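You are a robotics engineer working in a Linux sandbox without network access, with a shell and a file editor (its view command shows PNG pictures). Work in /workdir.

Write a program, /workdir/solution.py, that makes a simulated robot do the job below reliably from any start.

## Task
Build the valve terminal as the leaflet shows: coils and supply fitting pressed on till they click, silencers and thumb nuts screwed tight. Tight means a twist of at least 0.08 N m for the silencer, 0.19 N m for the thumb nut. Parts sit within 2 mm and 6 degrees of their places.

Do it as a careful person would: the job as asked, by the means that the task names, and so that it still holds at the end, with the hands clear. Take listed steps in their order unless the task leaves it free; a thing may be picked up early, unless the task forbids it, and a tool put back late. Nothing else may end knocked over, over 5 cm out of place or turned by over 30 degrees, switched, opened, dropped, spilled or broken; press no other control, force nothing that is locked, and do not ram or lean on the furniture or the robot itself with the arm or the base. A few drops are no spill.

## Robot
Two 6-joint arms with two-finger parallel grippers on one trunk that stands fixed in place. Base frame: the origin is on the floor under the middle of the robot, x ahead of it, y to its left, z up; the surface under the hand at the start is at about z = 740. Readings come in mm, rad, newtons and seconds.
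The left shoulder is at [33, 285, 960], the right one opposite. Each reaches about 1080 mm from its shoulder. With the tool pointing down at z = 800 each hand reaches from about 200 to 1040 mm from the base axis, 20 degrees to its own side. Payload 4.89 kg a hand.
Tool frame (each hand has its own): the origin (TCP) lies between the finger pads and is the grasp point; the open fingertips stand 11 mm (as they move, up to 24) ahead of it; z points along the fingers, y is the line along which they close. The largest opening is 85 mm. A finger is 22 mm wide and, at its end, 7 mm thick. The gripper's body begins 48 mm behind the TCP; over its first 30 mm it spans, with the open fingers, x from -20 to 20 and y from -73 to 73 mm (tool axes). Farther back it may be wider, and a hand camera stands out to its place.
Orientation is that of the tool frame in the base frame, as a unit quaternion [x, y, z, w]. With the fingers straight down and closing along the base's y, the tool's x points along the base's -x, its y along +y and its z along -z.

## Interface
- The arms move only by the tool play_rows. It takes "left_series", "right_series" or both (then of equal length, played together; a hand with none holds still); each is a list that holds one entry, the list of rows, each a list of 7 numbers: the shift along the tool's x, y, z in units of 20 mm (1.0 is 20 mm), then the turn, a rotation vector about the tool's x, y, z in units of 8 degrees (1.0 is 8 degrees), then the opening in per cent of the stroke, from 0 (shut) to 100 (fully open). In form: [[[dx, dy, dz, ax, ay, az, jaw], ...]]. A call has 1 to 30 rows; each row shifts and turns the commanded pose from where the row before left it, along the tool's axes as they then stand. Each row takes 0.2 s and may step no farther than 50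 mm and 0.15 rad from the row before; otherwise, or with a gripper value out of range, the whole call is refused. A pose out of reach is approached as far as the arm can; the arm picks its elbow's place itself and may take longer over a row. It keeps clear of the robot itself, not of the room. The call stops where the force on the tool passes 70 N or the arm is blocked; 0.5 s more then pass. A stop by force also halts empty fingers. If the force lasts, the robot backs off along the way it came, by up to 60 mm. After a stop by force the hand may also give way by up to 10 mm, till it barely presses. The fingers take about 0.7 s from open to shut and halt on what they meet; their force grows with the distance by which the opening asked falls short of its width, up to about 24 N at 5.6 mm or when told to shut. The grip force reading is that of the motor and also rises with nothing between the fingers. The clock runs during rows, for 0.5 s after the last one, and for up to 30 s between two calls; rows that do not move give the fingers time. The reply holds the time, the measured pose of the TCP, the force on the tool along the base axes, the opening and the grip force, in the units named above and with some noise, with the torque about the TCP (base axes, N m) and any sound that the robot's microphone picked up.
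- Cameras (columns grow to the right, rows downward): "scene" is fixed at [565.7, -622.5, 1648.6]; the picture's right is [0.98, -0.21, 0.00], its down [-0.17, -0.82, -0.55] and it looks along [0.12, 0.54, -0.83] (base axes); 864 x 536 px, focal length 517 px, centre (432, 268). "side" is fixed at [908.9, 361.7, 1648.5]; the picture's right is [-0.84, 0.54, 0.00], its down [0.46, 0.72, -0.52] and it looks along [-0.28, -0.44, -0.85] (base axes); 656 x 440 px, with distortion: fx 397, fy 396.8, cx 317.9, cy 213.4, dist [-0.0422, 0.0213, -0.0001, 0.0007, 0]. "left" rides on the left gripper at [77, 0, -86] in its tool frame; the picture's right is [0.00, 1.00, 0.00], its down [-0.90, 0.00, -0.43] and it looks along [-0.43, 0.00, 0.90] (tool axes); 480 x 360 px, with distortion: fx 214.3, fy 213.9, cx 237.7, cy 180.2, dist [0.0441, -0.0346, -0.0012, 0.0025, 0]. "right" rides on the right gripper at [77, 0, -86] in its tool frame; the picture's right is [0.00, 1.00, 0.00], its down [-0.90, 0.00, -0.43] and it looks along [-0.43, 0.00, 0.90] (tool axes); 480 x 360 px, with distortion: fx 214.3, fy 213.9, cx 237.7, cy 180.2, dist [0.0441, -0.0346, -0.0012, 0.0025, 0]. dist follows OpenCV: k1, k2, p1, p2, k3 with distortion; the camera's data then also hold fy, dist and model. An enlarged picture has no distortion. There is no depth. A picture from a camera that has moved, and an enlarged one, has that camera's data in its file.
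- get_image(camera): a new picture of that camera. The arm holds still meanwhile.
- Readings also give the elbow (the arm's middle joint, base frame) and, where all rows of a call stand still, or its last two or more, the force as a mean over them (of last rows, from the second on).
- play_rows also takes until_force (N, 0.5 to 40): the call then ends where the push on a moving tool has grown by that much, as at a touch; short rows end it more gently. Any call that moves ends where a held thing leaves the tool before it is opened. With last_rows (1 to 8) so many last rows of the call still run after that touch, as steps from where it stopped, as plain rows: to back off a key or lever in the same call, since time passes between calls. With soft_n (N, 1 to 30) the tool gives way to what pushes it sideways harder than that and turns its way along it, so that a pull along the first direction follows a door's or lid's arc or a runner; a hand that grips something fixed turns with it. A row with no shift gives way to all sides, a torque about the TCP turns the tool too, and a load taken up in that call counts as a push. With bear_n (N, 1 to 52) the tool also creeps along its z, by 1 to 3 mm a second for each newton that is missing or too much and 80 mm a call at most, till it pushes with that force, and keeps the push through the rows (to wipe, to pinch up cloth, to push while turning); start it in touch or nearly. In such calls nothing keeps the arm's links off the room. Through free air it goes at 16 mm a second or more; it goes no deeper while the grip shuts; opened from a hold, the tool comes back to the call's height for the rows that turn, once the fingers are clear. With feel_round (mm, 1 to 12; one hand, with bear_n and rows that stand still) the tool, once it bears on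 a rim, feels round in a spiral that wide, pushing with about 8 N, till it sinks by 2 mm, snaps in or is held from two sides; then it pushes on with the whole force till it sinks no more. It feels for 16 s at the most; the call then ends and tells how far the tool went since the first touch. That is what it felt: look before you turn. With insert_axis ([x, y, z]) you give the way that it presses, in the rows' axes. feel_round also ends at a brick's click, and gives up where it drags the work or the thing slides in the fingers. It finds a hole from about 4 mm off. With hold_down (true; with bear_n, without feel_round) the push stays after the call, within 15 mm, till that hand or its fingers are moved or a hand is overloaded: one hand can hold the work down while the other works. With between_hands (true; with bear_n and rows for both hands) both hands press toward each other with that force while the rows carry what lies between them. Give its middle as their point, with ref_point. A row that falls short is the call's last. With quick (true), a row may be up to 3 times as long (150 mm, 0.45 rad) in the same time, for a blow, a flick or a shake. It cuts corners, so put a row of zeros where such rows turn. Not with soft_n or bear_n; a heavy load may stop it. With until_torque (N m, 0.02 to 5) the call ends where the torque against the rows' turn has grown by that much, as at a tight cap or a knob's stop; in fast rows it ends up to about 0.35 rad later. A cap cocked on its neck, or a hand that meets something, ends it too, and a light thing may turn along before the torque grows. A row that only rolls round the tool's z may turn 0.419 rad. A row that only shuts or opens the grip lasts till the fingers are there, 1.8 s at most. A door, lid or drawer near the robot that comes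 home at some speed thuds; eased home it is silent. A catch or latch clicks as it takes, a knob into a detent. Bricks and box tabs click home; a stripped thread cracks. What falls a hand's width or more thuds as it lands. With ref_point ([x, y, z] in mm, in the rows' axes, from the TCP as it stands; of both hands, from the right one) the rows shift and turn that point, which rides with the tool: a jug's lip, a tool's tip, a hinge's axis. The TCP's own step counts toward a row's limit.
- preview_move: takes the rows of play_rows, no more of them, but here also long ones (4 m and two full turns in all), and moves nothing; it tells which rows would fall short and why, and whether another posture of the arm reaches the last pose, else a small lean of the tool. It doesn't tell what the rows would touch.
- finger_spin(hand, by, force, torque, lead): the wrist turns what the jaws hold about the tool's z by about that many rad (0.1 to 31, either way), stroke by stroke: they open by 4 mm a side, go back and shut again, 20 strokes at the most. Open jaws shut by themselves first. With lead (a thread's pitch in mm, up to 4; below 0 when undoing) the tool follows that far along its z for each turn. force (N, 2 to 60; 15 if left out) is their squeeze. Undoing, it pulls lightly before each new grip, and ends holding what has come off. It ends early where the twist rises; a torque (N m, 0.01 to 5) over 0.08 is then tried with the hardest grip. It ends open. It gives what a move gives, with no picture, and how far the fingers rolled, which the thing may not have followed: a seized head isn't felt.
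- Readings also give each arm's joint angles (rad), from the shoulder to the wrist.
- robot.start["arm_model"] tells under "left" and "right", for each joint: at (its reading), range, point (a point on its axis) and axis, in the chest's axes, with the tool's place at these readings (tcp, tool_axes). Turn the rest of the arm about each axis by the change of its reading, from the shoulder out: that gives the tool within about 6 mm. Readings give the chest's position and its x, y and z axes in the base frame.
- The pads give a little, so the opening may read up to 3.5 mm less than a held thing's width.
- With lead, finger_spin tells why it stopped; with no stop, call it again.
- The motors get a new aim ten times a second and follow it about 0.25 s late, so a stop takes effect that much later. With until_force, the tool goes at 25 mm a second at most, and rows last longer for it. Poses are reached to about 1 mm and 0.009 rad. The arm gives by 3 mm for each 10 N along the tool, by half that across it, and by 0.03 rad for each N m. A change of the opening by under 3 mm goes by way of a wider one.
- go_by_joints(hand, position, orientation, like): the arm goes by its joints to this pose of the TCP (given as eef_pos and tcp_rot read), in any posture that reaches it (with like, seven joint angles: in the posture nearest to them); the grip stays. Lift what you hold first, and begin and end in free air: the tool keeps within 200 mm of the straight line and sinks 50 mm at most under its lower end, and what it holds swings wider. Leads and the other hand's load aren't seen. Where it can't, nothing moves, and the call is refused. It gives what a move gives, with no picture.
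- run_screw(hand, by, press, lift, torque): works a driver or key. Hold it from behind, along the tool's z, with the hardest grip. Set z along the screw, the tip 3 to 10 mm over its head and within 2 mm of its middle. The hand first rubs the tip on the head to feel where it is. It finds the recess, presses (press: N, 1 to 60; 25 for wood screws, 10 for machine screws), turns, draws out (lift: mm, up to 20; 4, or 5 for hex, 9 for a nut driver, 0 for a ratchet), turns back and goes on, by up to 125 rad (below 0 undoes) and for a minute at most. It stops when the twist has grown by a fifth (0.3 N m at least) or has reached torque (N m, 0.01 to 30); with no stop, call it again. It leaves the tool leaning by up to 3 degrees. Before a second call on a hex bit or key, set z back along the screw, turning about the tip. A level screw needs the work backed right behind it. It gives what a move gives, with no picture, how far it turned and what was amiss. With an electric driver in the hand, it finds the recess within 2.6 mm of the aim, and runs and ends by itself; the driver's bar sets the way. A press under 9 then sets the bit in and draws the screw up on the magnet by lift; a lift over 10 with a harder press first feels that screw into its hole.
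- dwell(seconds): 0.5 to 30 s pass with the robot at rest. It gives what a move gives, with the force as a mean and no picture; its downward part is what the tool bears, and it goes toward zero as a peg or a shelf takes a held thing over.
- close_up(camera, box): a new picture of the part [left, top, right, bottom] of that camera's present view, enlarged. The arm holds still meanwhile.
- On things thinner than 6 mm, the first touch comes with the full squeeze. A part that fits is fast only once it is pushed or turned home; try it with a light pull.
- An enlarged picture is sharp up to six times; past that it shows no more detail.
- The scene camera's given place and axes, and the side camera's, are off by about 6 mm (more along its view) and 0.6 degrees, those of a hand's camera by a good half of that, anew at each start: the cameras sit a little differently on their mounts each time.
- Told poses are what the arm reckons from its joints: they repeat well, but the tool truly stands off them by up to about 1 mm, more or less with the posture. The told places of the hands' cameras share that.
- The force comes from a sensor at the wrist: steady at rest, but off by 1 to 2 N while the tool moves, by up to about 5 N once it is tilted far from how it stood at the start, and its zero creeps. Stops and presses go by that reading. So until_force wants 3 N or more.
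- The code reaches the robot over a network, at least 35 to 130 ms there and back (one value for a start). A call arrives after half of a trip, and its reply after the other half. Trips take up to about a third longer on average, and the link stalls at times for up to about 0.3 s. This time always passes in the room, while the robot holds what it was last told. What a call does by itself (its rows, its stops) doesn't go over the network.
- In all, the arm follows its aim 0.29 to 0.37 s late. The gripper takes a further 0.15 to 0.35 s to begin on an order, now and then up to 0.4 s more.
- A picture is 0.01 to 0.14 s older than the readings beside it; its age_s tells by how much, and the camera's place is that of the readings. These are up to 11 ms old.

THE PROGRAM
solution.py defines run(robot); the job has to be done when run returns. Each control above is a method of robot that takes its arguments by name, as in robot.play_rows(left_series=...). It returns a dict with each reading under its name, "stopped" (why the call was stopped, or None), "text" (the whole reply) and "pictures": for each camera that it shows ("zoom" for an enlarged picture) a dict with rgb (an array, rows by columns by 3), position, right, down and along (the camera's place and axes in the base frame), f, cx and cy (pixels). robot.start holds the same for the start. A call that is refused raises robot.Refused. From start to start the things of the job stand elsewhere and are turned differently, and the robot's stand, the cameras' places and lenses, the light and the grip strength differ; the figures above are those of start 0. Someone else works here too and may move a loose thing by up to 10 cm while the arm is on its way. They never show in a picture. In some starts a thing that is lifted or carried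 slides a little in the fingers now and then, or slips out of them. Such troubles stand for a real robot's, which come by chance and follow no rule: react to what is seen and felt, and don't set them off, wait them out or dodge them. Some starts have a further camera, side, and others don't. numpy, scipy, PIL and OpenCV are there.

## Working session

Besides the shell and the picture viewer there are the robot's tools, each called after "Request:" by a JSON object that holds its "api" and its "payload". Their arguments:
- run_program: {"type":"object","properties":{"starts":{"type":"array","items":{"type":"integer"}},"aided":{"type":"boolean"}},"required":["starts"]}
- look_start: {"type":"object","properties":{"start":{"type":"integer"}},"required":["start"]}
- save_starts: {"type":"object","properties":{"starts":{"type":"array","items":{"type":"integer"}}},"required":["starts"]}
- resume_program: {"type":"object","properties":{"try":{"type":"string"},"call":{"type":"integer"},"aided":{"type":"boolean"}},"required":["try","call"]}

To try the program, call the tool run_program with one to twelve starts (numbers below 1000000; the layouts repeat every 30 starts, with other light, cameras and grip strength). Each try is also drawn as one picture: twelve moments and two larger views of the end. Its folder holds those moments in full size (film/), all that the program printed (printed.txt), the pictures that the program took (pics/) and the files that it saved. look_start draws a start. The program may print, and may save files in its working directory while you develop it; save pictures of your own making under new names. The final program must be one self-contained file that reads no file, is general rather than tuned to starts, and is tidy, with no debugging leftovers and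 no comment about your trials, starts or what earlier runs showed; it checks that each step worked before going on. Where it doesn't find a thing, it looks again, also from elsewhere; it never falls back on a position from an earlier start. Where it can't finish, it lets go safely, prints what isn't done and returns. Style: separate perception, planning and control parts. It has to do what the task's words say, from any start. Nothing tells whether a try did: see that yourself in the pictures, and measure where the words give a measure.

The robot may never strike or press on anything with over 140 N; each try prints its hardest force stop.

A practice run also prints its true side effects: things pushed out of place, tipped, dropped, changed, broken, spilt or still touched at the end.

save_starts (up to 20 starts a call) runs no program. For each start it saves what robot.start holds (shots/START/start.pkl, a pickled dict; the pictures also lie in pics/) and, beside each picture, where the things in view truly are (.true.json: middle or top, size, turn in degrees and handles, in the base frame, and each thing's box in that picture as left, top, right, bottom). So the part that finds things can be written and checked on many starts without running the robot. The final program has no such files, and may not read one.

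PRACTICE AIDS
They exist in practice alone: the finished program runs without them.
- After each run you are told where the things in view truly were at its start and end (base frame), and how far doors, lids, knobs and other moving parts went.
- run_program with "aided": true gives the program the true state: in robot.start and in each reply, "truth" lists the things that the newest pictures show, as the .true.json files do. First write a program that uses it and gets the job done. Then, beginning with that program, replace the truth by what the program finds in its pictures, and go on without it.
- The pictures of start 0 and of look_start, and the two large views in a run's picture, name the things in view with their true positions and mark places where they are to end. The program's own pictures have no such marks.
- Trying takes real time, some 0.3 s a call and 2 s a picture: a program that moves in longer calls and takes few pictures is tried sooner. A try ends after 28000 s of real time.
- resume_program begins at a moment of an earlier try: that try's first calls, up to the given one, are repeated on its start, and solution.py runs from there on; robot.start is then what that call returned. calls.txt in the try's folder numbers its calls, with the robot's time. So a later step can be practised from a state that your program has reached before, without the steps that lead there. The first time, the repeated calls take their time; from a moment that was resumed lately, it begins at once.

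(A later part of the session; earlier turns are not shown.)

```bash
cd /workdir; cat dev/src/1_geometry.py dev/src/2a_body.py dev/src/2b_models.py
```

```text
"""Builds the valve terminal with two arms and their hand cameras.

The file has six parts:
  GEOMETRY    poses as 4 x 4 matrices, in mm
  SHAPES      the parts, the bench and the gripper as boxes and cylinders
  PERCEPTION  finds those shapes in pictures by their edges and colours
  PLANNING    reach, clearance, grasps, regrasps and viewpoints
  CONTROL     moves of one arm, guarded by force
  JOB         the steps of the leaflet, each with its check
"""
import copy
import itertools
import re
from collections import Counter, namedtuple
from dataclasses import dataclass, field
from functools import cached_property, lru_cache, partial

import cv2
import numpy as np
from scipy.optimize import least_squares
from scipy.spatial.transform import Rotation

# ======================================================================
# GEOMETRY
# ======================================================================

UP = np.array([0.0, 0.0, 1.0])


def shift(x=0.0, y=0.0, z=0.0):
    pose = np.eye(4)
    pose[:3, 3] = x, y, z
    return pose


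def turn(axis, degrees):
    i, j = {"x": (1, 2), "y": (2, 0), "z": (0, 1)}[axis]
    c, s = np.cos(np.radians(degrees)), np.sin(np.radians(degrees))
    pose = np.eye(4)
    pose[i, i], pose[i, j], pose[j, i], pose[j, j] = c, -s, s, c
    return pose


def make_pose(position, axes):
    pose = np.eye(4)
    pose[:3, :3], pose[:3, 3] = axes, position
    return pose


def inverse(pose):
    return make_pose(-pose[:3, :3].T @ pose[:3, 3], pose[:3, :3].T)


def apply(pose, points):
    return np.asarray(points, float) @ pose[:3, :3].T + pose[:3, 3]


def moved(pose, step):
    """The pose shifted by step[:3] and turned about its own origin by the rotation vector step[3:]."""
    step = np.asarray(step, float)
    return make_pose(pose[:3, 3] + step[:3], cv2.Rodrigues(step[3:].copy())[0] @ pose[:3, :3])


def step_between(start, end):
    """The step for which moved(start, step) is end."""
    rotation = Rotation.from_matrix(end[:3, :3] @ start[:3, :3].T)
    return np.concatenate([end[:3, 3] - start[:3, 3], rotation.as_rotvec()])


def norm(vectors):
    return np.sqrt(np.sum(np.square(vectors), axis=-1))


def unit(vectors):
    return vectors / np.maximum(norm(vectors), 1e-12)[..., None]


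def angle_between(a, b):
    return np.degrees(np.arccos(np.clip(unit(a) @ unit(b), -1, 1)))


def heading(vector):
    return np.degrees(np.arctan2(vector[1], vector[0]))


def tilt(pose):
    return angle_between(pose[:3, 2], UP)


def raised(pose, height):
    return shift(0, 0, height) @ pose


def swing(a, b, pivot=(0, 0, 0)):
    """The shortest turn about the pivot that takes direction a to direction b."""
    rotation = np.radians(angle_between(a, b)) * unit(np.cross(a, b))
    return moved(shift(*pivot), [0, 0, 0, *rotation]) @ inverse(shift(*pivot))


def wrapped(degrees):
    return (degrees + 180) % 360 - 180


def grid(*ranges):
    return np.stack(np.meshgrid(*ranges, indexing="ij"), -1).reshape(-1, len(ranges)).astype(float)


def pointing_down(yaw=0.0, pitch=0.0):
    """A tool that points down, with its camera facing along yaw, and is tipped that way by pitch."""
    return turn("z", yaw) @ turn("y", 180 - pitch)


# ======================================================================
# SHAPES
# ======================================================================

# A SHADED solid may look just like the bench. A VAGUE one hides things and takes up room,
# but its edges aren't looked for.
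METAL, WHITE, BLACK, DIM, GREEN, BLUE, RED, GOLD, CREAM, SHADED, BACKGROUND, VAGUE = range(12)

Solid = namedtuple("Solid", "low high round paint")
Outline = namedtuple("Outline", "points sideways behind ahead")
Placed = namedtuple("Placed", "body pose")


def box(x, y, z, paint):
    """A box from a range along each axis; a single number r stands for (-r, r)."""
    low, high = zip(*[r if isinstance(r, tuple) else (-r, r) for r in (x, y, z)])
    return Solid(low, high, False, paint)


def cylinder(x, y, radius, z, paint):
    return Solid((x - radius, y - radius, z[0]), (x + radius, y + radius, z[1]), True, paint)


def on_top(z, layer=1):
    """The z range of a flat mark on a face at that height."""
    return z - 0.2, z + 0.01 * layer


def bevelled(solid, bevel):
    """Three boxes whose joint outline is that of the box with bevelled edges."""
    insets = bevel * (1 - np.eye(3))
    return [Solid(solid.low + inset, solid.high - inset, False, solid.paint) for inset in insets]


def spaced(start, end, spacing):
    count = max(1, round(abs(end - start) / spacing))
    return start + (end - start) * (np.arange(count) + 0.5) / count


class Body:
    """A rigid thing made of boxes and of cylinders along its z. Its edges are looked for at points spacing mm
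    apart, but at no more than per_edge points each."""

    def __init__(self, solids, spacing=2.0, per_edge=60):
        self.solids, self.spacing, self.per_edge = solids, spacing, per_edge
        self.low = np.array([s.low for s in solids], float)
        self.high = np.array([s.high for s in solids], float)
        self.round = np.array([s.round for s in solids])
        self.paint = np.array([s.paint for s in solids])
        self.middles, self.halves = (self.low + self.high) / 2, (self.high - self.low) / 2
        self.corners = grid(*zip(self.low.min(0), self.high.max(0)))
        self.middle = self.corners.mean(0)
        self.radius = norm(self.corners[0] - self.middle)

    @cached_property
    def edges(self):
        """Points on all edges and rims, with the direction of the edge at each."""
        points, directions = [], []
        for low, high, middle, half, is_round in zip(self.low, self.high, self.middles, self.halves, self.round):
            levels = [high[2]] if half[2] < 0.15 else [low[2], high[2]]
            if is_round:
                angles = spaced(0, 2 * np.pi, min(self.spacing / half[0], 0.4))
                for z in levels:
                    points.append(np.c_[middle[:2] + half[0] * np.c_[np.cos(angles), np.sin(angles)], z + 0 * angles])
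                    directions.append(np.c_[-np.sin(angles), np.cos(angles), 0 * angles])
                continue
            for axis in np.flatnonzero(half > 0.6):
                ranges = [(low[0], high[0]), (low[1], high[1]), levels]
                ranges[axis] = spaced(low[axis], high[axis], max(self.spacing, 2 * half[axis] / self.per_edge))
                points.append(grid(*ranges))
                directions.append(np.tile(np.eye(3)[axis], (len(points[-1]), 1)))
        return np.concatenate(points), np.concatenate(directions)

    @cached_property
    def skin(self):
        """Points all over the surface, for clearance checks."""
        points = []
        for low, high, middle, half, is_round in zip(self.low, self.high, self.middles, self.halves, self.round):
            if half[2] < 0.15:
                continue
            ranges = [np.linspace(a, b, 2 + int((b - a) / max(4, self.spacing))) for a, b in zip(low, high)]
            if is_round:
                angle, z = grid(spaced(0, 2 * np.pi, min(max(3, self.spacing) / half[0], 0.8)), ranges[2]).T
                points.append(np.c_[middle[:2] + half[0] * np.c_[np.cos(angle), np.sin(angle)], z])
            else:
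                block = grid(*ranges)
                points.append(block[(np.abs(block - middle) > half - 1e-6).any(1)])
        points = np.concatenate(points)
        return points[np.unique(np.round(points / 0.7), axis=0, return_index=True)[1]]

    def distance(self, points):
        """How far each point lies outside the body; below zero inside."""
        offset = np.abs(points[:, None] - self.middles)
        beyond = offset - self.halves
        beyond[:, self.round, 0] = norm(offset[:, self.round, :2]) - self.halves[self.round, 0]
        beyond[:, self.round, 1] = -np.inf
        return (norm(np.maximum(beyond, 0)) + np.minimum(beyond.max(2), 0)).min(1)

    def cast(self, eye, rays, shrink=0.0):
        """For each ray from the eye: the distance to the first solid, its paint and the face that is hit."""
        slopes = 1 / np.where(np.abs(rays) < 1e-9, 1e-9, rays)
        centre = (self.middles - eye).T[:, None] * slopes.T[:, :, None]
        span = (self.halves - shrink).T[:, None] * np.abs(slopes).T[:, :, None]
        if self.round.any():
            axes, flat = self.middles[self.round, :2] - eye[:2], rays[:, :2]
            length = np.maximum(np.sum(flat ** 2, 1), 1e-12)[:, None]
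            nearest = flat @ axes.T / length
            square = nearest ** 2 - (np.sum(axes ** 2, 1) - (self.halves[self.round, 0] - shrink) ** 2) / length
            centre[0][:, self.round], span[0][:, self.round] = nearest, np.sign(square) * np.sqrt(np.abs(square))
        entries = centre - span
        depth = entries.max(0)
        depth[(depth > (centre + span).min(0)) | (depth < 0)] = np.inf
        rows, first = np.arange(len(rays)), depth.argmin(1)
        depth = depth[rows, first]
        return depth, np.where(np.isfinite(depth), self.paint[first], BACKGROUND), entries[:, rows, first].argmax(0)

    def flanks(self, eye):
        """Points on the lines along which the cylinders turn away from the eye."""
        points = [np.empty((0, 3))]
        for middle, half in zip(self.middles[self.round], self.halves[self.round]):
            toward = eye[:2] - middle[:2]
            if half[2] > 0.6 and norm(toward) > 1.5 * half[0]:
                angles = np.arctan2(toward[1], toward[0]) + np.arccos(half[0] / norm(toward)) * np.array([-1, 1])
                steep = max(0.2, norm(toward) / norm(eye - middle))
                heights = middle[2] + spaced(-half[2], half[2], min(self.spacing, 2) / steep)
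                angle, z = grid(angles, heights).T
                points.append(np.c_[middle[:2] + half[0] * np.c_[np.cos(angle), np.sin(angle)], z])
        return np.concatenate(points)

    def outline(self, eye):
        """The edge points that show from the eye, with the paint on either side of them."""
        flanks = self.flanks(eye)
        points = np.concatenate([self.edges[0], flanks])
        directions = np.concatenate([self.edges[1], np.tile(UP, (len(flanks), 1))])
        seen = self.cast(eye, unit(points - eye), 0.04)[0] > norm(points - eye) - 0.3
        points = points[seen]
        sideways = unit(np.cross(points - eye, directions[seen]))
        beside = np.concatenate([points - 0.12 * sideways, points + 0.12 * sideways])
        depth, paint, face = (a.reshape(2, -1) for a in self.cast(eye, unit(beside - eye)))
        stepped = (face[0] != face[1]) | (np.abs(np.diff(np.minimum(depth, 1e6), axis=0)[0]) > 4)
        shows = (paint[0] != paint[1]) | (stepped & ~np.isin(paint[0], (BLACK, DIM, CREAM, SHADED, BACKGROUND)))
        shows &= (paint != VAGUE).all(0)
        return Outline(points[shows], sideways[shows], paint[0, shows], paint[1, shows])


def joined(things):
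    """Things that stand square to the first of them, as one body."""
    first, solids = things[0], []
    for body, pose in things:
        offset = apply(inverse(first.pose), pose[:3, 3])
        solids += [solid._replace(low=solid.low + offset, high=solid.high + offset) for solid in body.solids]
    return Placed(Body(solids, first.body.spacing), first.pose)


# The manifold's frame: the origin lies on its bright face, amid the four stations; x points to the rear,
# y toward station 1. Each part's frame: the origin lies in its underside, on its bore or between its holes.

BENCH_Z = 740.0
MANIFOLD_HEIGHT = 24.0
STATIONS = (57, 19, -19, -57)
SUPPLY_PORT = (-16, 137)
EXHAUST_PORTS = ((28, 137), (28, -137))
STUDS = ((-2, 100), (-2, -100))
BLOCK_TOP, POST_TOP, STUD_TOP, PIN_TOP = 6.0, 34.8, 53.2, 10.0
VALVE_X, STEM_X, STEM_FOOT, STEM_TOP = -0.7, 41.5, 14.0, 41.0


def ring(x, y, outer, inner, z):
    return [cylinder(x, y, outer, on_top(z), METAL), cylinder(x, y, inner, on_top(z, 2), BLACK)]


def pin(x, y, radius, z, paint):
    shoulder = z[1] - 0.45 * radius
    return [cylinder(x, y, radius, (z[0], shoulder), paint), cylinder(x, y, 0.67 * radius, (shoulder, z[1]), paint)]


def manifold_body():
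    solids = [box((-33.9, 45.6), 82, (-24, 0), METAL), *ring(*SUPPLY_PORT, 7.55, 5, 6.2)]
    for ends, port, stud in zip(((82, 157), (-157, -82)), EXHAUST_PORTS, STUDS):
        solids += [*bevelled(box((-34, 45.8), ends, (-24, 5.8), BLACK), 1), *ring(*port, 7.55, 5, 6.2),
                   cylinder(*stud, 7, (5.8, POST_TOP), VAGUE), *pin(*stud, 2.95, (POST_TOP, STUD_TOP), METAL)]
    for y in STATIONS:
        solids += [cylinder(x, y, 2.6, on_top(0), BLACK) for x in (-10, 0, 10)]
        solids += [cylinder(x, y, 1.9, (0, 9.5), DIM) for x in (-21, 21)]
        solids.append(box((-44, -33.9), (y - 13, y + 13), (-19, -6), VAGUE))
    return Body(solids, 3)


def valve_body(paint):
    return Body([box(29, 9.85, (0, 30), paint), box((29, 64.9), 9.85, (0, 13.85), paint),
                 *bevelled(box((-34, -28), 9.4, (0, 28.5), BLACK), 0.7),
                 *pin(STEM_X, 0, 3.92, (13.85, STEM_TOP), METAL),
                 cylinder(19, 0, 3, on_top(30.35), WHITE), box((-25.5, -14.5), 8, on_top(30.3), WHITE)])


MANIFOLD = manifold_body()
PLATE = Body([box(29, 10, (0, 4.95), GREEN), *(cylinder(x, 0, 4.55, on_top(5), DIM) for x in (-10, 0, 10)),
              *(cylinder(x, 0, 2.28, on_top(4.95), DIM) for x in (-21, 21))], 1.5)
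COIL = Body([*bevelled(box((-10, 13.8), 9.9, (0, 28), BLACK), 1), *bevelled(box((13, 21.8), 7, (7, 22.8), METAL), 0.4),
             *ring(0, 0, 7.04, 4.2, 28.5)], 1.5)
BAR = Body([box(7.9, 111.9, (0, 5.95), METAL), *(cylinder(0, y, 3.8, on_top(5.95), DIM) for y in (-100, 100))],
           1.5, per_edge=18)
NUT = Body([cylinder(0, 0, 6, (0, 4), METAL), cylinder(0, 0, 12.1, (4, 14), METAL),
            cylinder(0, 0, 3.3, on_top(14.1), DIM), cylinder(0, 0, 3.3, (-0.02, 0.1), DIM)], 1.5)
SILENCER = Body([cylinder(0, 0, 4.6, (0, 7.8), BLACK), cylinder(0, 0, 8.2, (7.8, 13), BLACK),
                 cylinder(0, 0, 8, (13, 41), SHADED), cylinder(0, 0, 7.6, (41, 42.1), CREAM),
                 cylinder(0, 0, 6, (42.1, 42.9), CREAM)], 1.5)
FITTING = Body([cylinder(0, 0, 4.4, (0, 7), METAL), cylinder(0, 0, 6.95, (7, 21.1), METAL),
                cylinder(0, 0, 7.1, (21.1, 26), BLUE), cylinder(0, 0, 2.9, on_top(26), DIM)], 1.5)

# A rest is a way of lying on the bench: a turn, a height above the bench, and after how many degrees about
# the vertical it looks the same (0 for a round thing). A kind's first rest is the way up that it is built in.
# In a slanted rest the part is propped up; without the prop it falls into its first rest.
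# A grip closes along an axis in the part's frame; the fingertips reach bite mm below its middle.
# A part counts as found where the share "sure" of its outline shows.
Rest = namedtuple("Rest", "turn height period", defaults=(0.0, 360))
Grip = namedtuple("Grip", "middle axis width bite")
Kind = namedtuple("Kind", "name body paint sure rests grips")

X, Y, Z = np.eye(3)
RACK_HEIGHT = 11.0
UPRIGHT = np.eye(4)
ROUND_RESTS = (Rest(UPRIGHT, 0, 0), Rest(turn("y", 90)), Rest(turn("y", 180), 0, 0))
BOX_RESTS = tuple(Rest(turn("x", roll)) for roll in (0, 90, -90))
FLAT_RESTS = (Rest(UPRIGHT, 0, 180), Rest(UPRIGHT, RACK_HEIGHT, 180))

SUPPLY_FITTING = Kind("supply fitting", FITTING, BLUE, 0.58, ROUND_RESTS,
                      (Grip((0, 0, 18), Y, 14, 6), Grip((0, 0, 13), Z, 26, 5)))
SILENCERS = Kind("silencer", SILENCER, CREAM, 0.52, ROUND_RESTS,
                 (Grip((0, 0, 30), Y, 16, 7), Grip((0, 0, 17), Y, 16, 6), Grip((0, 0, 21.5), Z, 43, 5)))
SEAL_PLATES = Kind("seal plate", PLATE, GREEN, 0.65,
                   (*FLAT_RESTS, Rest(turn("y", 19)), Rest(turn("x", 42)), Rest(turn("x", 90))),
                   (Grip((0, 0, 2.5), X, 58, 1.7), *(Grip((x, 0, 2.5), Y, 20, 1.7) for x in (0, -12, 12)),
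                    Grip((0, 5, 2.5), Z, 5, 3)))
VALVES = {paint: Kind(f"{name} valve", valve_body(paint), paint, 0.6, BOX_RESTS,
                      (*(Grip((x, 0, 24), Y, 20, 6) for x in (4, -10, 16)), Grip((5.7, 0, 27), X, 79, 5),
                       *(Grip((x, 0, 15), Z, 30, 5) for x in (4, -12))))
          for name, paint in (("blue", BLUE), ("red", RED), ("gold", GOLD))}
COILS = Kind("coil", COIL, BLACK, 0.62, (*BOX_RESTS, *(Rest(turn("y", pitch)) for pitch in (-90, 90, 180))),
             (Grip((1, 0, 21), Y, 20, 6), Grip((6, 0, 18), X, 32, 5), Grip((2, 0, 14), Z, 28, 5),
              *(Grip((6, -1.5 * side, 16), unit(X + 0.6 * side * Y), 35, 6) for side in (-1, 1))))
CLAMP_BAR = Kind("clamp bar", BAR, METAL, 0.72,
                 (*FLAT_RESTS, Rest(turn("x", 3.7)), Rest(turn("y", 54)), Rest(turn("y", 90), 0, 180)),
                 (*(Grip((0, y, 3), X, 16, 2.2) for y in (0, -20, 20, -40, 40)),
                  *(Grip((-4, y, 3), Z, 6, 3) for y in (0, -30, 30))))
THUMB_NUTS = Kind("thumb nut", NUT, METAL, 0.72, ROUND_RESTS, (Grip((0, 0, 9), Y, 24.5, 4), Grip((0, 0, 7), Z, 14, 2)))


def resting(body, rest, yaw=0.0, point=(0, 0, 0)):
    """The pose of a body at rest with its middle over the point."""
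    pose = turn("z", yaw) @ rest.turn
    x, y, _ = point - apply(pose, body.middle)
    return shift(x, y, BENCH_Z + rest.height - apply(pose, body.skin)[:, 2].min()) @ pose


def variants(kind, pose):
    """The poses in which the part looks just the same."""
    period = kind.rests[0].period
    if period == 0 and 20 < tilt(pose) < 160:
        return [pose @ turn("z", heading(-pose[2, :3]))]
    return [pose @ turn("z", spin) for spin in range(0, 360, period or 15)]


# What else belongs to the workbench, in the manifold's frame but with z = 0 on the bench.
WORK_AREA = Body([box((-225, 330), 470, (-10, 110), VAGUE)])
RACKS = Body([box((-143, -108), (180, 370), (0, RACK_HEIGHT), METAL),
              box((-154, -124), (-346, -190), (0, RACK_HEIGHT), METAL),
              *(box((-153, -113), (y - 12, y + 12), (0, RACK_HEIGHT), METAL) for y in (-70, 70)),
              box((-3, 15), 174, (0, 10), METAL)])
MARKINGS = Body([box((-235, 500), y, (-1, 0), VAGUE) for y in ((-369, -358), (-382, -379), (423, 437))] +
                [box((x - 1, x + 1), (-552, -380), (-1, 0), VAGUE) for x in (-184, 146)] +
                [box((-260, -228), 600, (-1, 0), VAGUE)])
NEXT_STATION = Body([*(cylinder(x, y, 22, (0, 28), VAGUE) for x in (21, 101) for y in (-426, -506)),
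                     *(cylinder(x, y, 11, (0, 25), VAGUE) for x in (-139, -59) for y in (-426, -506)),
                     box((-200, 120), (-900, -580), (0, 110), VAGUE)])

# The leaflet's frame: the origin lies amid its lower edge, x runs up the sheet. Two of its panels show
# the valves of stations 1 to 4 in full colour.
LEAFLET_LEAN = turn("y", -60)
LEAFLET = Body([box((0, 305), 213.5, (-2, 0), WHITE),
                *(box((30, 58), y, on_top(0), BLACK) for y in ((-191, -165), (-106.5, -80)))], 8)
LEAFLET_FOOT = Body([box((0, 195), 213.5, (-1, 0), VAGUE)])
LEAFLET_VALVES = (((138, 149), (135, 140), (132, 131), (129, 122)),
                  ((47.5, -115.3), (47.5, -128.7), (47.5, -142), (47.5, -155.5)))
NEXT_LEAFLET = shift(200, -675) @ LEAFLET_LEAN


def tip_reach(opening):
    """How far the fingertips stand ahead of the TCP; they swing on links 57.5 mm long."""
    return np.sqrt(57.5 ** 2 - (opening / 2 - 5.7) ** 2) - 32.8


def both_sides(x, y, z):
    return [box(x, y, z, BLACK), box(x, (-y[1], -y[0]), z, BLACK)]


@lru_cache(maxsize=64)
def pads(opening):
    """The two pads with their rounded corners."""
    half, tip = opening / 2, tip_reach(opening)
    return Body([solid for a in np.radians([0, 22, 45, 68, 90]) for solid in
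                 both_sides(6 + 5 * np.cos(a), (half, half + 6.6), (tip - 37.5, tip - 5 + 5 * np.sin(a)))], 1)


@lru_cache(maxsize=256)
def fingers(opening):
    """Pads, fingers, links and palm in the tool's frame."""
    half, tip = opening / 2, tip_reach(opening)
    return Body([*both_sides(11, (half, half + 7.5), (tip - 37.5, tip)),
                 *both_sides(8, (half + 7, half + 15), (tip - 42, tip - 6)),
                 *both_sides(18, (half, half + 23), (tip - 58, tip - 38)),
                 *both_sides(15, (half + 22, half + 35), (tip - 58, tip - 43)),
                 *both_sides(20, (half * 0.6, half * 0.7 + 44), (tip - 75, tip - 58)),
                 box(20, 72, (-95, -48), BLACK)])


FULL_OPENING = 85.0

# The rest of the hand: the palm, the camera on its bracket, the socket opposite and the wrist.
HAND = Body([box(20, 72, (-95, -48), VAGUE), box((20, 98), 26, (-124, -82), VAGUE),
             box((-55, -20), 16, (-124, -86), VAGUE), cylinder(0, 0, 45, (-240, -80), VAGUE)], 12)
```

```bash
cd /workdir; cat dev/src/3a_fit.py dev/src/3b_calib.py
```

```text
# ======================================================================
# PERCEPTION
# ======================================================================

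Matches = namedtuple("Matches", "points normals pixels strength weight scale")

CAMERA_MOUNT = make_pose((77, 0, -86), (turn("y", -25.46) @ turn("z", 90))[:3, :3])

# How far a fit may move a pose: along x, y, z in mm and about them in rad.
FLAT = (30, 30, 0.05, 0.0005, 0.0005, 1)
FREE = (30, 30, 8, 0.3, 0.3, 1)


def ramp(values, zero, one):
    return np.clip((values - zero) / (one - zero), 0, 1)


def likeness(colours):
    """How well each colour, given relative to the bench's grey, suits each paint (first axis)."""
    r, g, b = np.moveaxis(colours, -1, 0)
    light = (r + g + b) / 3
    scale = light + 0.15
    green = ramp((g - np.maximum(r, b)) / scale, 0.04, 0.13)
    blue = ramp((b - r) / scale, 0.22, 0.42) * ramp((b - g) / scale, 0.03, 0.12)
    red = ramp((r - g) / scale, 0.2, 0.4) * ramp((g - b) / (np.abs(r - b) + 0.02), 0.42, 0.25)
    gold = ramp((g - b) / scale, 0.2, 0.36) * ramp((r - g) / scale, 0.0, 0.08)
    warm = (r - b) / scale
    cream = ramp(warm, 0.02, 0.06) * ramp(warm, 0.42, 0.3) * ramp((g - b) / scale, 0.015, 0.045) * ramp(light, 0.15, 0.3)
    plain = ramp((np.maximum(np.maximum(r, g), b) - np.minimum(np.minimum(r, g), b)) / scale, 0.45, 0.25)
    metal, white = plain * ramp(light, 0.2, 0.45), plain * ramp(light, 0.45, 0.7)
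    black, dim = plain * ramp(light, 0.68, 0.48), ramp(light, 1.5, 0.6)
    return np.stack([metal, white, black, dim, green, blue, red, gold, cream, plain * ramp(light, 0.1, 0.25), np.ones_like(r)])


def agreement(like, behind, ahead):
    """How well an edge's sides suit their paints; like(paints, side) is the likeness on side -1 or 1."""
    result = 1.0
    for own, other, side in ((behind, ahead, -1), (ahead, behind, 1)):
        marked = ((own == BACKGROUND) & ~np.isin(other, (METAL, WHITE, DIM, SHADED)))[:, None]
        value = like(np.where(marked[:, 0], other, own), side)
        result = result * np.where(marked, 1 - 0.7 * value, 0.1 + 0.9 * value)
    return result


def first_hits(eye, rays, things, shrink=0.0):
    """For each ray from the eye: the distance to the first of the things, and its paint there."""
    depth, paint = np.full(len(rays), np.inf), np.full(len(rays), BACKGROUND)
    for body, pose in things:
        toward = apply(pose, body.middle) - eye
        near = toward @ toward - (rays @ toward) ** 2 < body.radius ** 2
        if near.any():
            hit, hit_paint, _ = body.cast(apply(inverse(pose), eye), rays[near] @ pose[:3, :3], shrink)
            paint[near] = np.where(hit < depth[near], hit_paint, paint[near])
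            depth[near] = np.minimum(hit, depth[near])
    return depth, paint


class View:
    """A picture without distortion from a hand's camera."""

    def __init__(self, picture, opening, camera):
        self.rgb, self.f = picture["rgb"], picture["f"]
        self.centre = np.array([picture["cx"], picture["cy"]]) - 0.5
        self.size = np.array(self.rgb.shape[1::-1])
        left, _, right = np.linalg.svd(np.array([picture["right"], picture["down"], picture["along"]]).T)
        self.tool = make_pose(picture["position"], left @ right) @ inverse(CAMERA_MOUNT)
        self.opening, self.camera = opening, camera

    @property
    def pose(self):
        return self.tool @ self.camera.mount

    @property
    def eye(self):
        return self.pose[:3, 3]

    @cached_property
    def grey(self):
        """The colour that the bench has in this picture."""
        light = (self.rgb[::4, ::4] / self.camera.tint).min(2)
        lit = light[(light > 0.6 * self.camera.level) & (light < 1.3 * self.camera.level)]
        level = np.median(lit) if lit.size > 0.05 * light.size else self.camera.level
        return np.float32(self.camera.tint * level)

    @property
    def colours(self):
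        return view_colours(self)

    def from_the_hand(self):
        """The same picture, with the tool's frame in place of the base frame."""
        view = copy.copy(self)
        view.tool = np.eye(4)
        return view

    def project(self, points):
        local = apply(inverse(self.pose), points)
        return local[..., :2] / np.maximum(local[..., 2:], 1) * self.f + self.centre

    def at_height(self, pixels, z):
        """The points at height z that the pixels show."""
        flat = (np.atleast_2d(pixels) - self.centre) / self.f
        rays = np.c_[flat, np.ones(len(flat))] @ self.pose[:3, :3].T
        return self.eye + rays * ((z - self.eye[2]) / np.minimum(rays[:, 2:], -0.05))

    def shows(self, points, others=(), border=3):
        """Which points lie in the picture, hidden neither by the fingers nor by the other things."""
        pixels = self.project(points)
        seen = ((pixels > border) & (pixels < self.size - 1 - border)).all(1)
        rays, things = points[seen] - self.eye, [Placed(fingers(round(self.opening, 1)), self.tool), *others]
        seen[seen] = first_hits(self.eye, unit(rays), things, -0.5)[0] > norm(rays) - 2.5
        return seen


@lru_cache(maxsize=48)
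def view_colours(view):
    return cv2.GaussianBlur(np.float32(view.rgb) / view.grey, (0, 0), 0.7)


def edge_strength(contrast):
    return contrast ** 2 / (contrast ** 2 + 0.045 ** 2)


def match_edges(view, outline, pose, reach):
    """Looks up to reach mm to both sides of each outline point for the edge that belongs to it."""
    points = apply(pose, outline.points)
    pixels = view.project(points)
    along = np.cross(outline.sideways @ pose[:3, :3].T, unit(points - view.eye))
    tangents = unit(view.project(points + 0.1 * along) - pixels)
    normals = tangents[:, ::-1] * (-1, 1)
    scale = view.f / norm(points.mean(0) - view.eye)
    span = max(2.5, reach * scale)
    offsets = np.arange(-int(span) - 3, int(span) + 4)
    across = pixels[:, None] + normals[:, None] * offsets[:, None]
    profile = np.mean([cv2.remap(view.colours, np.float32(across + t * tangents[:, None]), None, cv2.INTER_LINEAR,
                                 borderMode=cv2.BORDER_REPLICATE)
                       for t in np.array([-1, 0, 1]) * min(2.0, 0.5 * scale)], axis=0)
    contrast = norm(profile[:, 2:] - profile[:, :-2]) / np.sqrt(3)
    before, here, after = contrast[:, :-2], contrast[:, 1:-1], contrast[:, 2:]
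    likes, rows = likeness(profile), np.arange(len(points))
    suits = agreement(lambda paints, side: likes[paints, rows, 2 + 2 * side:len(offsets) - 2 + 2 * side],
                      outline.behind, outline.ahead)
    strength = edge_strength(here) * suits * ((here >= before) & (here > after))
    best = np.argmax(strength * here ** 0.3 * np.exp(-(offsets[2:-2] / span) ** 2), axis=1)
    a, b, c = before[rows, best], here[rows, best], after[rows, best]
    found = offsets[2:-2][best] + np.clip((a - c) / np.minimum(2 * (a - 2 * b + c), -1e-6), -0.5, 0.5)
    faint = (outline.behind == outline.ahead) | (np.minimum(outline.behind, outline.ahead) == SHADED)
    weight = np.where(faint, 0.1, 1)
    return Matches(outline.points, normals, pixels + normals * found[:, None], strength[rows, best], weight, scale)


def visible_outline(view, body, pose, others=()):
    outline = body.outline(apply(inverse(pose), view.eye))
    seen = view.shows(apply(pose, outline.points), others)
    return Outline(*(a[seen] for a in outline))


def misfit(view, matches, pose):
    """The distances in pixels between the outline's points and their edges."""
    return np.sum((view.project(apply(pose, matches.points)) - matches.pixels) * matches.normals, axis=1)


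def fit(body, pose, views, slack=FLAT, reaches=(4, 2, 1, 0.6), others=()):
    """Moves the body onto its edges in the views. Returns its pose and the share of its outline that is found."""
    start, stiffness, score = pose, np.diag(1 / np.square(slack)), 0.0
    for reach in reaches:
        outlines = [(view, visible_outline(view, body, pose, others)) for view in views]
        found = [(view, match_edges(view, o, pose, reach)) for view, o in outlines if len(o.points) >= 10]
        if not found:
            return start, 0.0
        for narrowing in (0.6, 0.4, 0.25, 0.25):
            matrix, vector = stiffness.copy(), stiffness @ step_between(pose, start)
            for view, matches in found:
                camera, points = view.pose, apply(pose, matches.points)
                local = apply(inverse(camera), points)
                slope = np.c_[matches.normals, -np.sum(matches.normals * local[:, :2], 1) / local[:, 2]]
                slope = (slope * view.f / local[:, 2:]) @ camera[:3, :3].T
                jacobian = np.c_[slope, np.cross(points - pose[:3, 3], slope)]
                errors = misfit(view, matches, pose)
                weights = matches.strength / (1 + (errors / max(0.8, narrowing * reach * matches.scale)) ** 2) ** 2
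                weights *= min(1, 60 / len(errors)) / (0.3 + 0.04 * matches.scale) ** 2
                matrix += jacobian.T @ (jacobian * weights[:, None])
                vector -= jacobian.T @ (errors * weights)
            pose = moved(pose, np.linalg.solve(matrix, vector))
        hits = [m.strength * ramp(np.abs(misfit(view, m, pose)) / (0.8 + 0.25 * m.scale), 2, 1) for view, m in found]
        score = float(np.average(np.concatenate(hits), weights=np.concatenate([m.weight for _, m in found])))
    return pose, score


@dataclass
class Camera:
    """What is learnt about a hand's camera: its true mount, its colour cast and the bench's brightness in it."""
    mount: np.ndarray = field(default_factory=CAMERA_MOUNT.copy)
    tint: np.ndarray = field(default_factory=lambda: np.ones(3))
    level: float = 140.0

    def balance(self, view, points):
        """Takes the commonest colour at these points as the bench's grey."""
        u, v = np.int32(view.project(points[view.shows(points)])).T
        colours = np.float32(cv2.blur(view.rgb, (3, 3))[v, u]) + 0.01
        light = colours.mean(1)
        self.level = float(np.percentile(light, 60))
        usual = np.abs(light - self.level) < 0.15 * self.level
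        self.tint = np.median(colours[usual] / light[usual, None], axis=0)


def calibrate(camera, views, manifold, pad_view, others=()):
    """Finds the camera's mount from views of the manifold and of the pads. Returns the manifold's pose and a score."""
    poses = [fit(MANIFOLD, manifold, [view], (20, 20, 10, 0.01, 0.01, 0.05), (12, 8, 4, 2, 1), others)[0]
             for view in views]
    pad_body, scales = pads(pad_view.opening), np.tile([1, 1, 1, 0.002, 0.002, 0.002], 2)
    for pad_reach in (None, 3, 1.2, 0.8):
        found = [(view, match_edges(view, visible_outline(view, MANIFOLD, pose, others), pose, 0.8), None)
                 for view, pose in zip(views, poses)]
        if pad_reach:
            outline = pad_body.outline(camera.mount[:3, 3])
            tips = outline.points[:, 2] > tip_reach(pad_view.opening) - 8
            matches = match_edges(pad_view, Outline(*(a[tips] for a in outline)), pad_view.tool, pad_reach)
            found.append((pad_view, matches._replace(strength=2 * matches.strength), pad_view.tool))
        mount = camera.mount

        def errors(x):
            camera.mount, pose = moved(mount, (x * scales)[:6]), moved(manifold, (x * scales)[6:])
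            edges = [m.strength * misfit(view, m, pose if fixed is None else fixed) for view, m, fixed in found]
            return np.concatenate([*edges, 0.05 * x, [0.5 * (pose[2, 3] - MANIFOLD_HEIGHT - BENCH_Z)]])

        x = least_squares(errors, np.zeros(12), loss="soft_l1", f_scale=0.6, max_nfev=25).x
        camera.mount, manifold = moved(mount, (x * scales)[:6]), moved(manifold, (x * scales)[6:])
        poses = [manifold] * len(views)
    score = fit(MANIFOLD, manifold, views, reaches=(1,), others=others)[1]
    return shift(*manifold[:3, 3]) @ turn("z", heading(manifold[:3, 0])), score


def blobs(view, paint, z, areas):
    """The middles, at height z, of the patches of that paint whose area in mm2 lies in the given range."""
    mask = np.uint8(likeness(cv2.blur(view.colours, (3, 3)))[paint] > 0.5)
    _, _, stats, middles = cv2.connectedComponentsWithStats(mask)
    points = view.at_height(middles, z)
    across, down = view.at_height(middles + (1, 0), z) - points, view.at_height(middles + (0, 1), z) - points
    area = stats[:, cv2.CC_STAT_AREA] * norm(np.cross(across, down))
    wanted = (area > areas[0]) & (area < areas[1]) & (np.arange(len(area)) > 0)
    return points[wanted][view.shows(points[wanted])]


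def find_manifold(view):
    """Its pose from the two black end blocks, or None."""
    height, best = BENCH_Z + MANIFOLD_HEIGHT, (None, 0.4)
    for a, b in itertools.permutations(blobs(view, BLACK, height, (2500, 16000)), 2):
        if abs(norm(a - b) - 239) < 35:
            guess = shift(*(a + b) / 2) @ turn("z", heading(a - b) - 90) @ shift(-6)
            found = fit(MANIFOLD, guess, [view], (30, 30, 8, 0.01, 0.01, 1), (20, 12, 8, 4, 3, 2))
            best = max(best, found, key=lambda result: result[1])
    return best[0]
```

```bash
cd /workdir; cat dev/src/3c_find.py
```

```text
# Shares of an outline that have to be found.
SURE, LIKELY, POSSIBLE = 0.6, 0.45, 0.3

Spot = namedtuple("Spot", "size view pixel point")


@dataclass(eq=False)
class Part:
    """known: the pose holds; otherwise it is only where the part last was. fast: it is clicked or screwed in."""
    kind: Kind
    pose: np.ndarray
    score: float = 0.0
    known: bool = True
    fast: bool = False

    @property
    def sure(self):
        return self.score > self.kind.sure

    @property
    def merit(self):
        """The score, less a little for poses that show no more than the part's plain sides."""
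        return self.score + 0.04 * self.pose[2, 2]

    def update(self, seen):
        self.pose, self.score, self.known = seen.pose, seen.score, True

    @property
    def placed(self):
        return Placed(self.kind.body, self.pose)

    @property
    def middle(self):
        return apply(self.pose, self.kind.body.middle)

    def hides(self, points, eye):
        rays = unit(points - eye) @ self.pose[:3, :3]
        return np.isfinite(self.kind.body.cast(apply(inverse(self.pose), eye), rays, -4)[0]).all()


def disc(radius):
    size = 2 * max(1, round(radius)) + 1
    return cv2.getStructuringElement(cv2.MORPH_ELLIPSE, (size, size))


def gradients(colours):
    """The contrast at each pixel and the direction, from 0 to pi, across its edge."""
    dx, dy = (cv2.Sobel(colours, -1, *order, scale=0.25) for order in ((1, 0), (0, 1)))
    xx, yy, xy = (np.mean(a * b, axis=2) for a, b in ((dx, dx), (dy, dy), (dx, dy)))
    return np.sqrt(xx + yy), np.arctan2(2 * xy, xx - yy) / 2 % np.pi


@lru_cache(maxsize=4)
def template(body, eye):
    """Some points of the outline between unlike paints."""
    outline = body.outline(np.array(eye))
    chosen = np.flatnonzero(outline.behind != outline.ahead)
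    return Outline(*(a[chosen[::1 + len(chosen) // 120]] for a in outline))


class Patch:
    """The piece of a view round a point, at grain mm a pixel, made ready for trying many poses."""

    DIRECTIONS = 16

    def __init__(self, view, point, radius, grain=1.0):
        self.view, self.maps = view, {}
        self.zoom, self.side = apply(inverse(view.pose), point)[2] / view.f / grain, int(2 * radius / grain)
        self.origin = self.side / 2 - self.zoom * view.project(point)
        matrix, size = np.c_[self.zoom * np.eye(2), self.origin], (self.side, self.side)
        colours = cv2.GaussianBlur(view.colours, (0, 0), 0.3 / self.zoom)
        colours = cv2.warpAffine(colours, matrix, size, borderMode=cv2.BORDER_REPLICATE)
        self.unseen = cv2.warpAffine(np.ones(view.size[::-1], np.uint8), matrix, size) == 0
        contrast, self.direction = gradients(colours)
        self.strength, self.likes = edge_strength(contrast), likeness(colours)

    def suitability(self, behind, ahead, direction):
        """How well each pixel, or one close to it, suits an edge of that direction between these paints."""
        if (behind, ahead, direction) not in self.maps:
            angle = 2 * np.pi * direction / self.DIRECTIONS
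            step = np.round(1.8 * np.array([np.sin(angle), np.cos(angle)])).astype(int)
            suits = agreement(lambda paints, side: np.roll(self.likes[paints[0]], -side * step, (0, 1)).reshape(1, -1),
                              np.array([behind]), np.array([ahead])).reshape(self.strength.shape)
            value = np.float32(self.strength * suits * ramp(np.abs(np.cos(self.direction - float(angle))), 0.85, 0.96))
            spread = np.maximum(cv2.dilate(value, np.ones((3, 3))), 0.8 * cv2.dilate(value, disc(2)))
            spread[self.unseen] = 0.3
            self.maps[behind, ahead, direction] = spread
        return self.maps[behind, ahead, direction]

    def best_shift(self, body, pose, shifts):
        """The score and the pose for the one of the shifts that suits the picture best."""
        view = self.view
        outline = template(body, tuple(np.round(apply(inverse(pose), view.eye))))
        points = apply(pose, outline.points)
        pixels = view.project(points)
        across = view.project(points + 0.1 * outline.sideways @ pose[:3, :3].T) - pixels
        direction = np.round(np.arctan2(across[:, 1], across[:, 0]) * self.DIRECTIONS / (2 * np.pi)) % self.DIRECTIONS
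        places = np.round(pixels * self.zoom + self.origin).astype(int) @ (1, self.side)
        slides = (view.project(points.mean(0) + shifts) - view.project(points.mean(0))) * self.zoom
        slides = np.round(slides).astype(int) @ (1, self.side)
        sorts = np.c_[outline.behind, outline.ahead, direction].astype(int).tolist()
        scores = sum(self.suitability(*sort).take(place + slides, mode="clip") for sort, place in zip(sorts, places))
        return scores.max() / len(places), shift(*shifts[scores.argmax()]) @ pose


def bench_under(manifold):
    return shift(*manifold[:2, 3], BENCH_Z) @ turn("z", heading(manifold[:3, 0]))


def find_leaflet(view, bench):
    """The pose of the leaflet behind the manifold, or None."""
    middle = bench @ shift(215, 0, 1)
    patch = Patch(view, apply(middle @ LEAFLET_LEAN, LEAFLET.middle), 600, 2.0)
    shifts = grid(np.arange(-10, 11, 5), np.arange(-30, 31, 5), [0])
    tries = [patch.best_shift(LEAFLET, middle @ shift(x, y) @ turn("z", yaw) @ LEAFLET_LEAN, shifts)
             for x, y, yaw in grid(range(-50, 51, 25), range(-120, 121, 60), range(-15, 16, 3))]
    pose, score = max((fit(LEAFLET, pose, [view], reaches=(8, 5, 3))
                       for _, pose in sorted(tries, key=lambda t: -t[0])[:3]), key=lambda result: result[1])
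    return pose if score > LIKELY else None


def read_valve_order(views, leaflet):
    """The valves' paints from station 1 on, from a view of each of the two panels; None if they aren't clear."""
    likes = 0
    for view, places in zip(views, LEAFLET_VALVES):
        points = np.c_[places, np.zeros(4)][:, None] + grid(range(-3, 4), range(-2, 3), [0])
        colours = cv2.remap(view.colours, np.float32(view.project(apply(leaflet, points))), None, cv2.INTER_LINEAR)
        likes = likes + likeness(colours).mean(2)
    ranked = sorted((likes[order, range(4)].sum(), order) for order in set(itertools.permutations((BLUE, BLUE, RED, GOLD))))
    return ranked[-1][1] if ranked[-1][0] > ranked[-2][0] + 0.4 else None


def best_views(views, spot, count=3):
    """The nearest views of the spot, from the camera that saw it."""
    showing = [view for view in views if view.camera is spot.view.camera and view.shows(spot.point[None], border=-10)[0]]
    return sorted(showing, key=lambda view: norm(spot.point - view.eye))[:count]


def in_sight(part, views, others):
    """The shares of the part that the views show, added up."""
    return sum(view.shows(apply(part.pose, part.kind.body.skin[::5]), others).mean() for view in views)


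def settled(part, eye):
    """The pose, on the same line of sight, in which the part lies flat on the bench; None if it is far from that."""
    body, middle = part.kind.body, part.middle
    pose = variants(part.kind, part.pose)[0]
    axis = np.abs(pose[2, :3]).argmax()
    up = pose[:3, axis] * np.sign(pose[2, axis])
    pose = swing(up, UP, middle) @ pose
    gap = apply(pose, body.skin)[:, 2].min() - BENCH_Z
    if angle_between(up, UP) > 25 or abs(gap) > 8:
        return None
    return shift(*(middle - eye) * gap / (eye - middle)[2]) @ pose


def refine(kind, pose, views, others, reaches=(4, 2, 1, 0.6)):
    """The part as it fits best near that pose: flat on the bench, as level as it is, or else tipped."""
    level = Part(kind, *fit(kind.body, pose, views, FLAT, reaches, others))
    if level.score < 0.15:
        return level
    small, one_eyed = kind.body.radius < 28, all(norm(view.eye - views[0].eye) < 20 for view in views)
    tipped = Part(kind, *fit(kind.body, level.pose, views, FREE, reaches, others))
    sunk = apply(tipped.pose, kind.body.skin)[:, 2].min() < BENCH_Z - 3
    choices = [(0.0, level), (-1.0 if sunk else -0.08 if small and one_eyed else 0.02, tipped)]
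    plainer = [(0.08 if small else 0.0, settled(tipped, views[0].eye))]
    across = tipped.pose[:3, 0]
    if kind is CLAMP_BAR and abs(across[2]) < 0.35 and not sunk:
        plainer.append((0.1, swing(across, across * (1, 1, 0), tipped.middle) @ tipped.pose))
    choices += [(favour, Part(kind, *fit(kind.body, plain, views, FLAT, reaches[-3:], others)))
                for favour, plain in plainer if plain is not None]
    _, part = max(choices, key=lambda choice: choice[0] + choice[1].score)
    part.score *= min(1.0, in_sight(part, views, others) / 0.6)
    return part


def matching_poses(patch, body, frame, rest):
    """(score, pose), best first, for the body lying in that way on the frame's xy plane and covering its origin."""
    centred = rest.turn @ shift(*-body.middle)
    x, y, _ = np.abs(apply(centred, body.corners)).max(0) + 6
    shifts = grid(np.arange(-x, x, 2.5), np.arange(-y, y, 2.5), [0])
    spins = [frame @ turn("z", yaw) for yaw in spaced(0, rest.period, np.degrees(5 / body.radius))]
    return sorted((patch.best_shift(body, spun @ centred, shifts @ spun[:3, :3].T) for spun in spins),
                  key=lambda match: -match[0])


def paint_amounts(spot):
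    return (Patch(spot.view, spot.point, 18).likes > 0.5).sum((1, 2))


def recognise(spot, views, kinds, others):
    """The part at rest on the bench that best explains the spot, or None."""
    amounts, views, best = paint_amounts(spot), best_views(views, spot), None
    for kind in sorted(kinds, key=lambda k: (k.paint == METAL, -amounts[k.paint], k.body.radius)):
        if amounts[kind.paint] < 25:
            continue
        body = kind.body
        patch = Patch(spot.view, spot.point, 2 * body.radius + 15)
        for rest in kind.rests:
            point = spot.view.at_height(spot.pixel, apply(resting(body, rest), body.middle)[2])[0]
            for score, pose in matching_poses(patch, body, shift(*point), rest)[:2]:
                if score > max(0.35, best.score - 0.15 if best else 0):
                    part = refine(kind, pose, views, others)
                    best = part if not best or part.merit > best.merit + 0.01 else best
            if best and best.score > best.kind.sure + 0.18:
                break
        if best and best.sure:
            break
    return best


def aspects(kind):
    """Ways of lying that together show the part from every side that can face up."""
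    for pitch in range(0, round(max(tilt(rest.turn) for rest in kind.rests)) + 19, 18):
        for spin in spaced(0, kind.rests[0].period, 20 / max(np.sin(np.radians(pitch)), 0.01)) if pitch <= 180 else ():
            rest = Rest(turn("y", pitch) @ turn("z", spin - 10))
            if np.ptp(apply(rest.turn, kind.body.corners)[:, 2]) < 150:
                yield rest


def recognise_tumbled(spot, views, kind, others):
    """The part, turned in any way and at any height, that best explains the spot in two views, or None."""
    body, toward = kind.body, unit(spot.view.eye - spot.point)
    second = [view for view in best_views(views, spot) if view is not spot.view]
    if not second:
        return None
    patch, check = (Patch(view, spot.point, 2 * body.radius + 30) for view in (spot.view, second[0]))
    frame, depths = shift(*spot.point) @ swing(UP, toward), np.outer(np.arange(-30, 60, 3), toward)
    matches = sorted((match for rest in aspects(kind) for match in matching_poses(patch, body, frame, rest)[:3]),
                     key=lambda match: -match[0])[:60]
    checked = sorted(((score, *check.best_shift(body, pose, depths)) for score, pose in matches),
                     key=lambda match: -match[0] - match[1])[:8]
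    parts = [refine(kind, fit(body, pose, views, FREE, (5, 3), others)[0], views, others) for _, _, pose in checked]
    return max((part for part in parts if not overlaps(part, others)), key=lambda part: part.merit, default=None)


def silhouette(view, things):
    mask = np.zeros(view.size[::-1], np.uint8)
    for body, pose in things:
        for low, high in zip(body.low - 1.5, body.high + 1.5):
            points = apply(pose, grid(*(np.linspace(a, b, 2 + int((b - a) / 40)) for a, b in zip(low, high))))
            points = points[apply(inverse(view.pose), points)[:, 2] > 20]
            if len(points) > 2:
                cv2.fillConvexPoly(mask, cv2.convexHull(np.int32(np.round(view.project(points)))), 1)
    return cv2.dilate(mask, disc(2)) > 0


def pixels_per_mm(view):
    return view.f / norm(view.at_height(view.size / 2, BENCH_Z)[0] - view.eye)


def spots_in(view, mask, smallest, things=()):
    """The middles of the mask's patches, each with a point a little above the bench or the things."""
    scale, spots = pixels_per_mm(view), []
    depth = cv2.distanceTransform(np.pad(mask, 1), cv2.DIST_L2, 3)[1:-1, 1:-1].copy() / np.float32(scale)
    while depth.max() > smallest:
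        _, size, _, pixel = cv2.minMaxLoc(depth)
        cv2.circle(depth, pixel, round(24 * scale), 0, -1)
        ray = unit(view.at_height(pixel, BENCH_Z) - view.eye)
        point = view.at_height(pixel, 10 + max(BENCH_Z, view.eye[2] + ray[0, 2] * first_hits(view.eye, ray, things)[0][0]))
        if view.shows(point)[0]:
            spots.append(Spot(size, view, np.array(pixel, float), point[0]))
    return spots


def bench_spots(view, things):
    """Spots amid edges that belong to none of the things."""
    scale = pixels_per_mm(view)
    contrast, _ = gradients(cv2.GaussianBlur(view.colours, (0, 0), 0.5 * scale))
    edges = (contrast * max(1, scale / 1.5) > 0.05) & ~silhouette(view, things)
    return spots_in(view, cv2.morphologyEx(np.uint8(edges), cv2.MORPH_CLOSE, disc(9 * scale)), 3)


def miscoloured_spots(view, things):
    """Spots where the things don't show the paint that they have there."""
    rows, columns = np.mgrid[:view.size[1]:2, :view.size[0]:2]
    rays = unit(view.at_height(np.c_[columns.ravel(), rows.ravel()], BENCH_Z) - view.eye)
    paint = np.reshape([first_hits(view.eye, some, things)[1] for some in np.split(rays, len(rows))], rows.shape)
    odd = (likeness(view.colours)[paint % VAGUE, rows, columns] < 0.3) & (paint != VAGUE)
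    odd = cv2.morphologyEx(np.uint8(odd), cv2.MORPH_OPEN, np.ones((2, 2)))
    odd = cv2.resize(cv2.morphologyEx(odd, cv2.MORPH_CLOSE, disc(2)), tuple(view.size), interpolation=cv2.INTER_NEAREST)
    return spots_in(view, odd, 2.2, things)


def worthwhile(spots, bench):
    """Those of the spots that lie in the work area, the largest first."""
    return sorted((spot for spot in spots if WORK_AREA.distance(apply(inverse(bench), [spot.point]))[0] < 0),
                  key=lambda spot: -spot.size)


def overlaps(part, things):
    skin = apply(part.pose, 0.6 * part.kind.body.skin + 0.4 * part.kind.body.middle)
    return (skin[:, 2].min() < BENCH_Z - 3 or
            any(np.mean(body.distance(apply(inverse(pose), skin)) < 0) > 0.3 for body, pose in things))


def find_parts(views, wanted, known, bench):
    """Looks on the bench for the wanted kinds (one entry for each part) where the known things don't explain the
    views. Parts that are only likely fill the entries that sure ones leave."""
    wanted, found, doubtful = list(wanted), [], []

    def things():
        return [*known, *(part.placed for part in found)]

    def take(part):
        if any(kind is part.kind for kind in wanted) and not overlaps(part, things()):
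            wanted.pop([kind is part.kind for kind in wanted].index(True))
            found.append(part)

    for spot in worthwhile([spot for view in views for spot in bench_spots(view, known)], bench):
        covered, tried = (sum(part.hides(spot.point[None], spot.view.eye) for part in some) for some in (found, doubtful))
        if wanted and not covered and tried < 2:
            part = recognise(spot, views, {kind.name: kind for kind in wanted}.values(), things())
            if part and part.sure:
                take(part)
            elif part and part.score > LIKELY:
                doubtful.append(part)
    for part in sorted(doubtful, key=lambda p: p.kind.sure - p.score):
        take(part)
    return found


def find_stray(views, kind, guesses, known, bench):
    """The likeliest sighting of a part: at one of the guessed poses, at rest on the bench, or lying on or against
    the known things."""
    def sightings():
        yield from (refine(kind, pose, views, known, (6, 4, 2, 1, 0.6)) for pose in guesses)
        yield from find_parts(views, [kind], known, bench)
        plain = [thing for thing in known if thing.body is not LEAFLET]
        spots = [spot for view in views for spot in bench_spots(view, known) + miscoloured_spots(view, plain)]
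        spots = [spot for spot in worthwhile(spots, bench) if paint_amounts(spot)[kind.paint] >= 15]
        yield from (recognise_tumbled(spot, views, kind, known) for spot in spots[:5])

    best = Part(kind, guesses[0])
    for seen in sightings() if views else ():
        if seen and seen.score > best.score and not overlaps(seen, known):
            best = seen
        if best.score > kind.sure + 0.05:
            break
    return best


def measure_hold(body, hold, view):
    """The pose of a held part in the tool's frame. Its depth is left as it was unless it has plainly slid."""
    views = [view.from_the_hand()]
    steady, steady_score = fit(body, hold, views, (3, 1, 0.1, 0.02, 0.02, 0.03), (3, 1.5, 0.8, 0.5))
    if norm(steady[:3, 3] - hold[:3, 3]) < 1.2 and steady_score > SURE:
        return steady, steady_score
    guesses = [shift(x, 0, z) @ turn("y", pitch) @ hold for x, z in ((0, 0), (5, 0), (-5, 0), (0, 5))
               for pitch in (0, -12, 12)]
    slid, slid_score = max((fit(body, guess, views, (8, 1, 4, 0.03, 0.3, 0.05), (5, 3, 1.5, 0.8, 0.5))
                            for guess in guesses), key=lambda result: result[1])
    return (slid, slid_score) if slid_score > steady_score + 0.04 else (steady, steady_score)
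```

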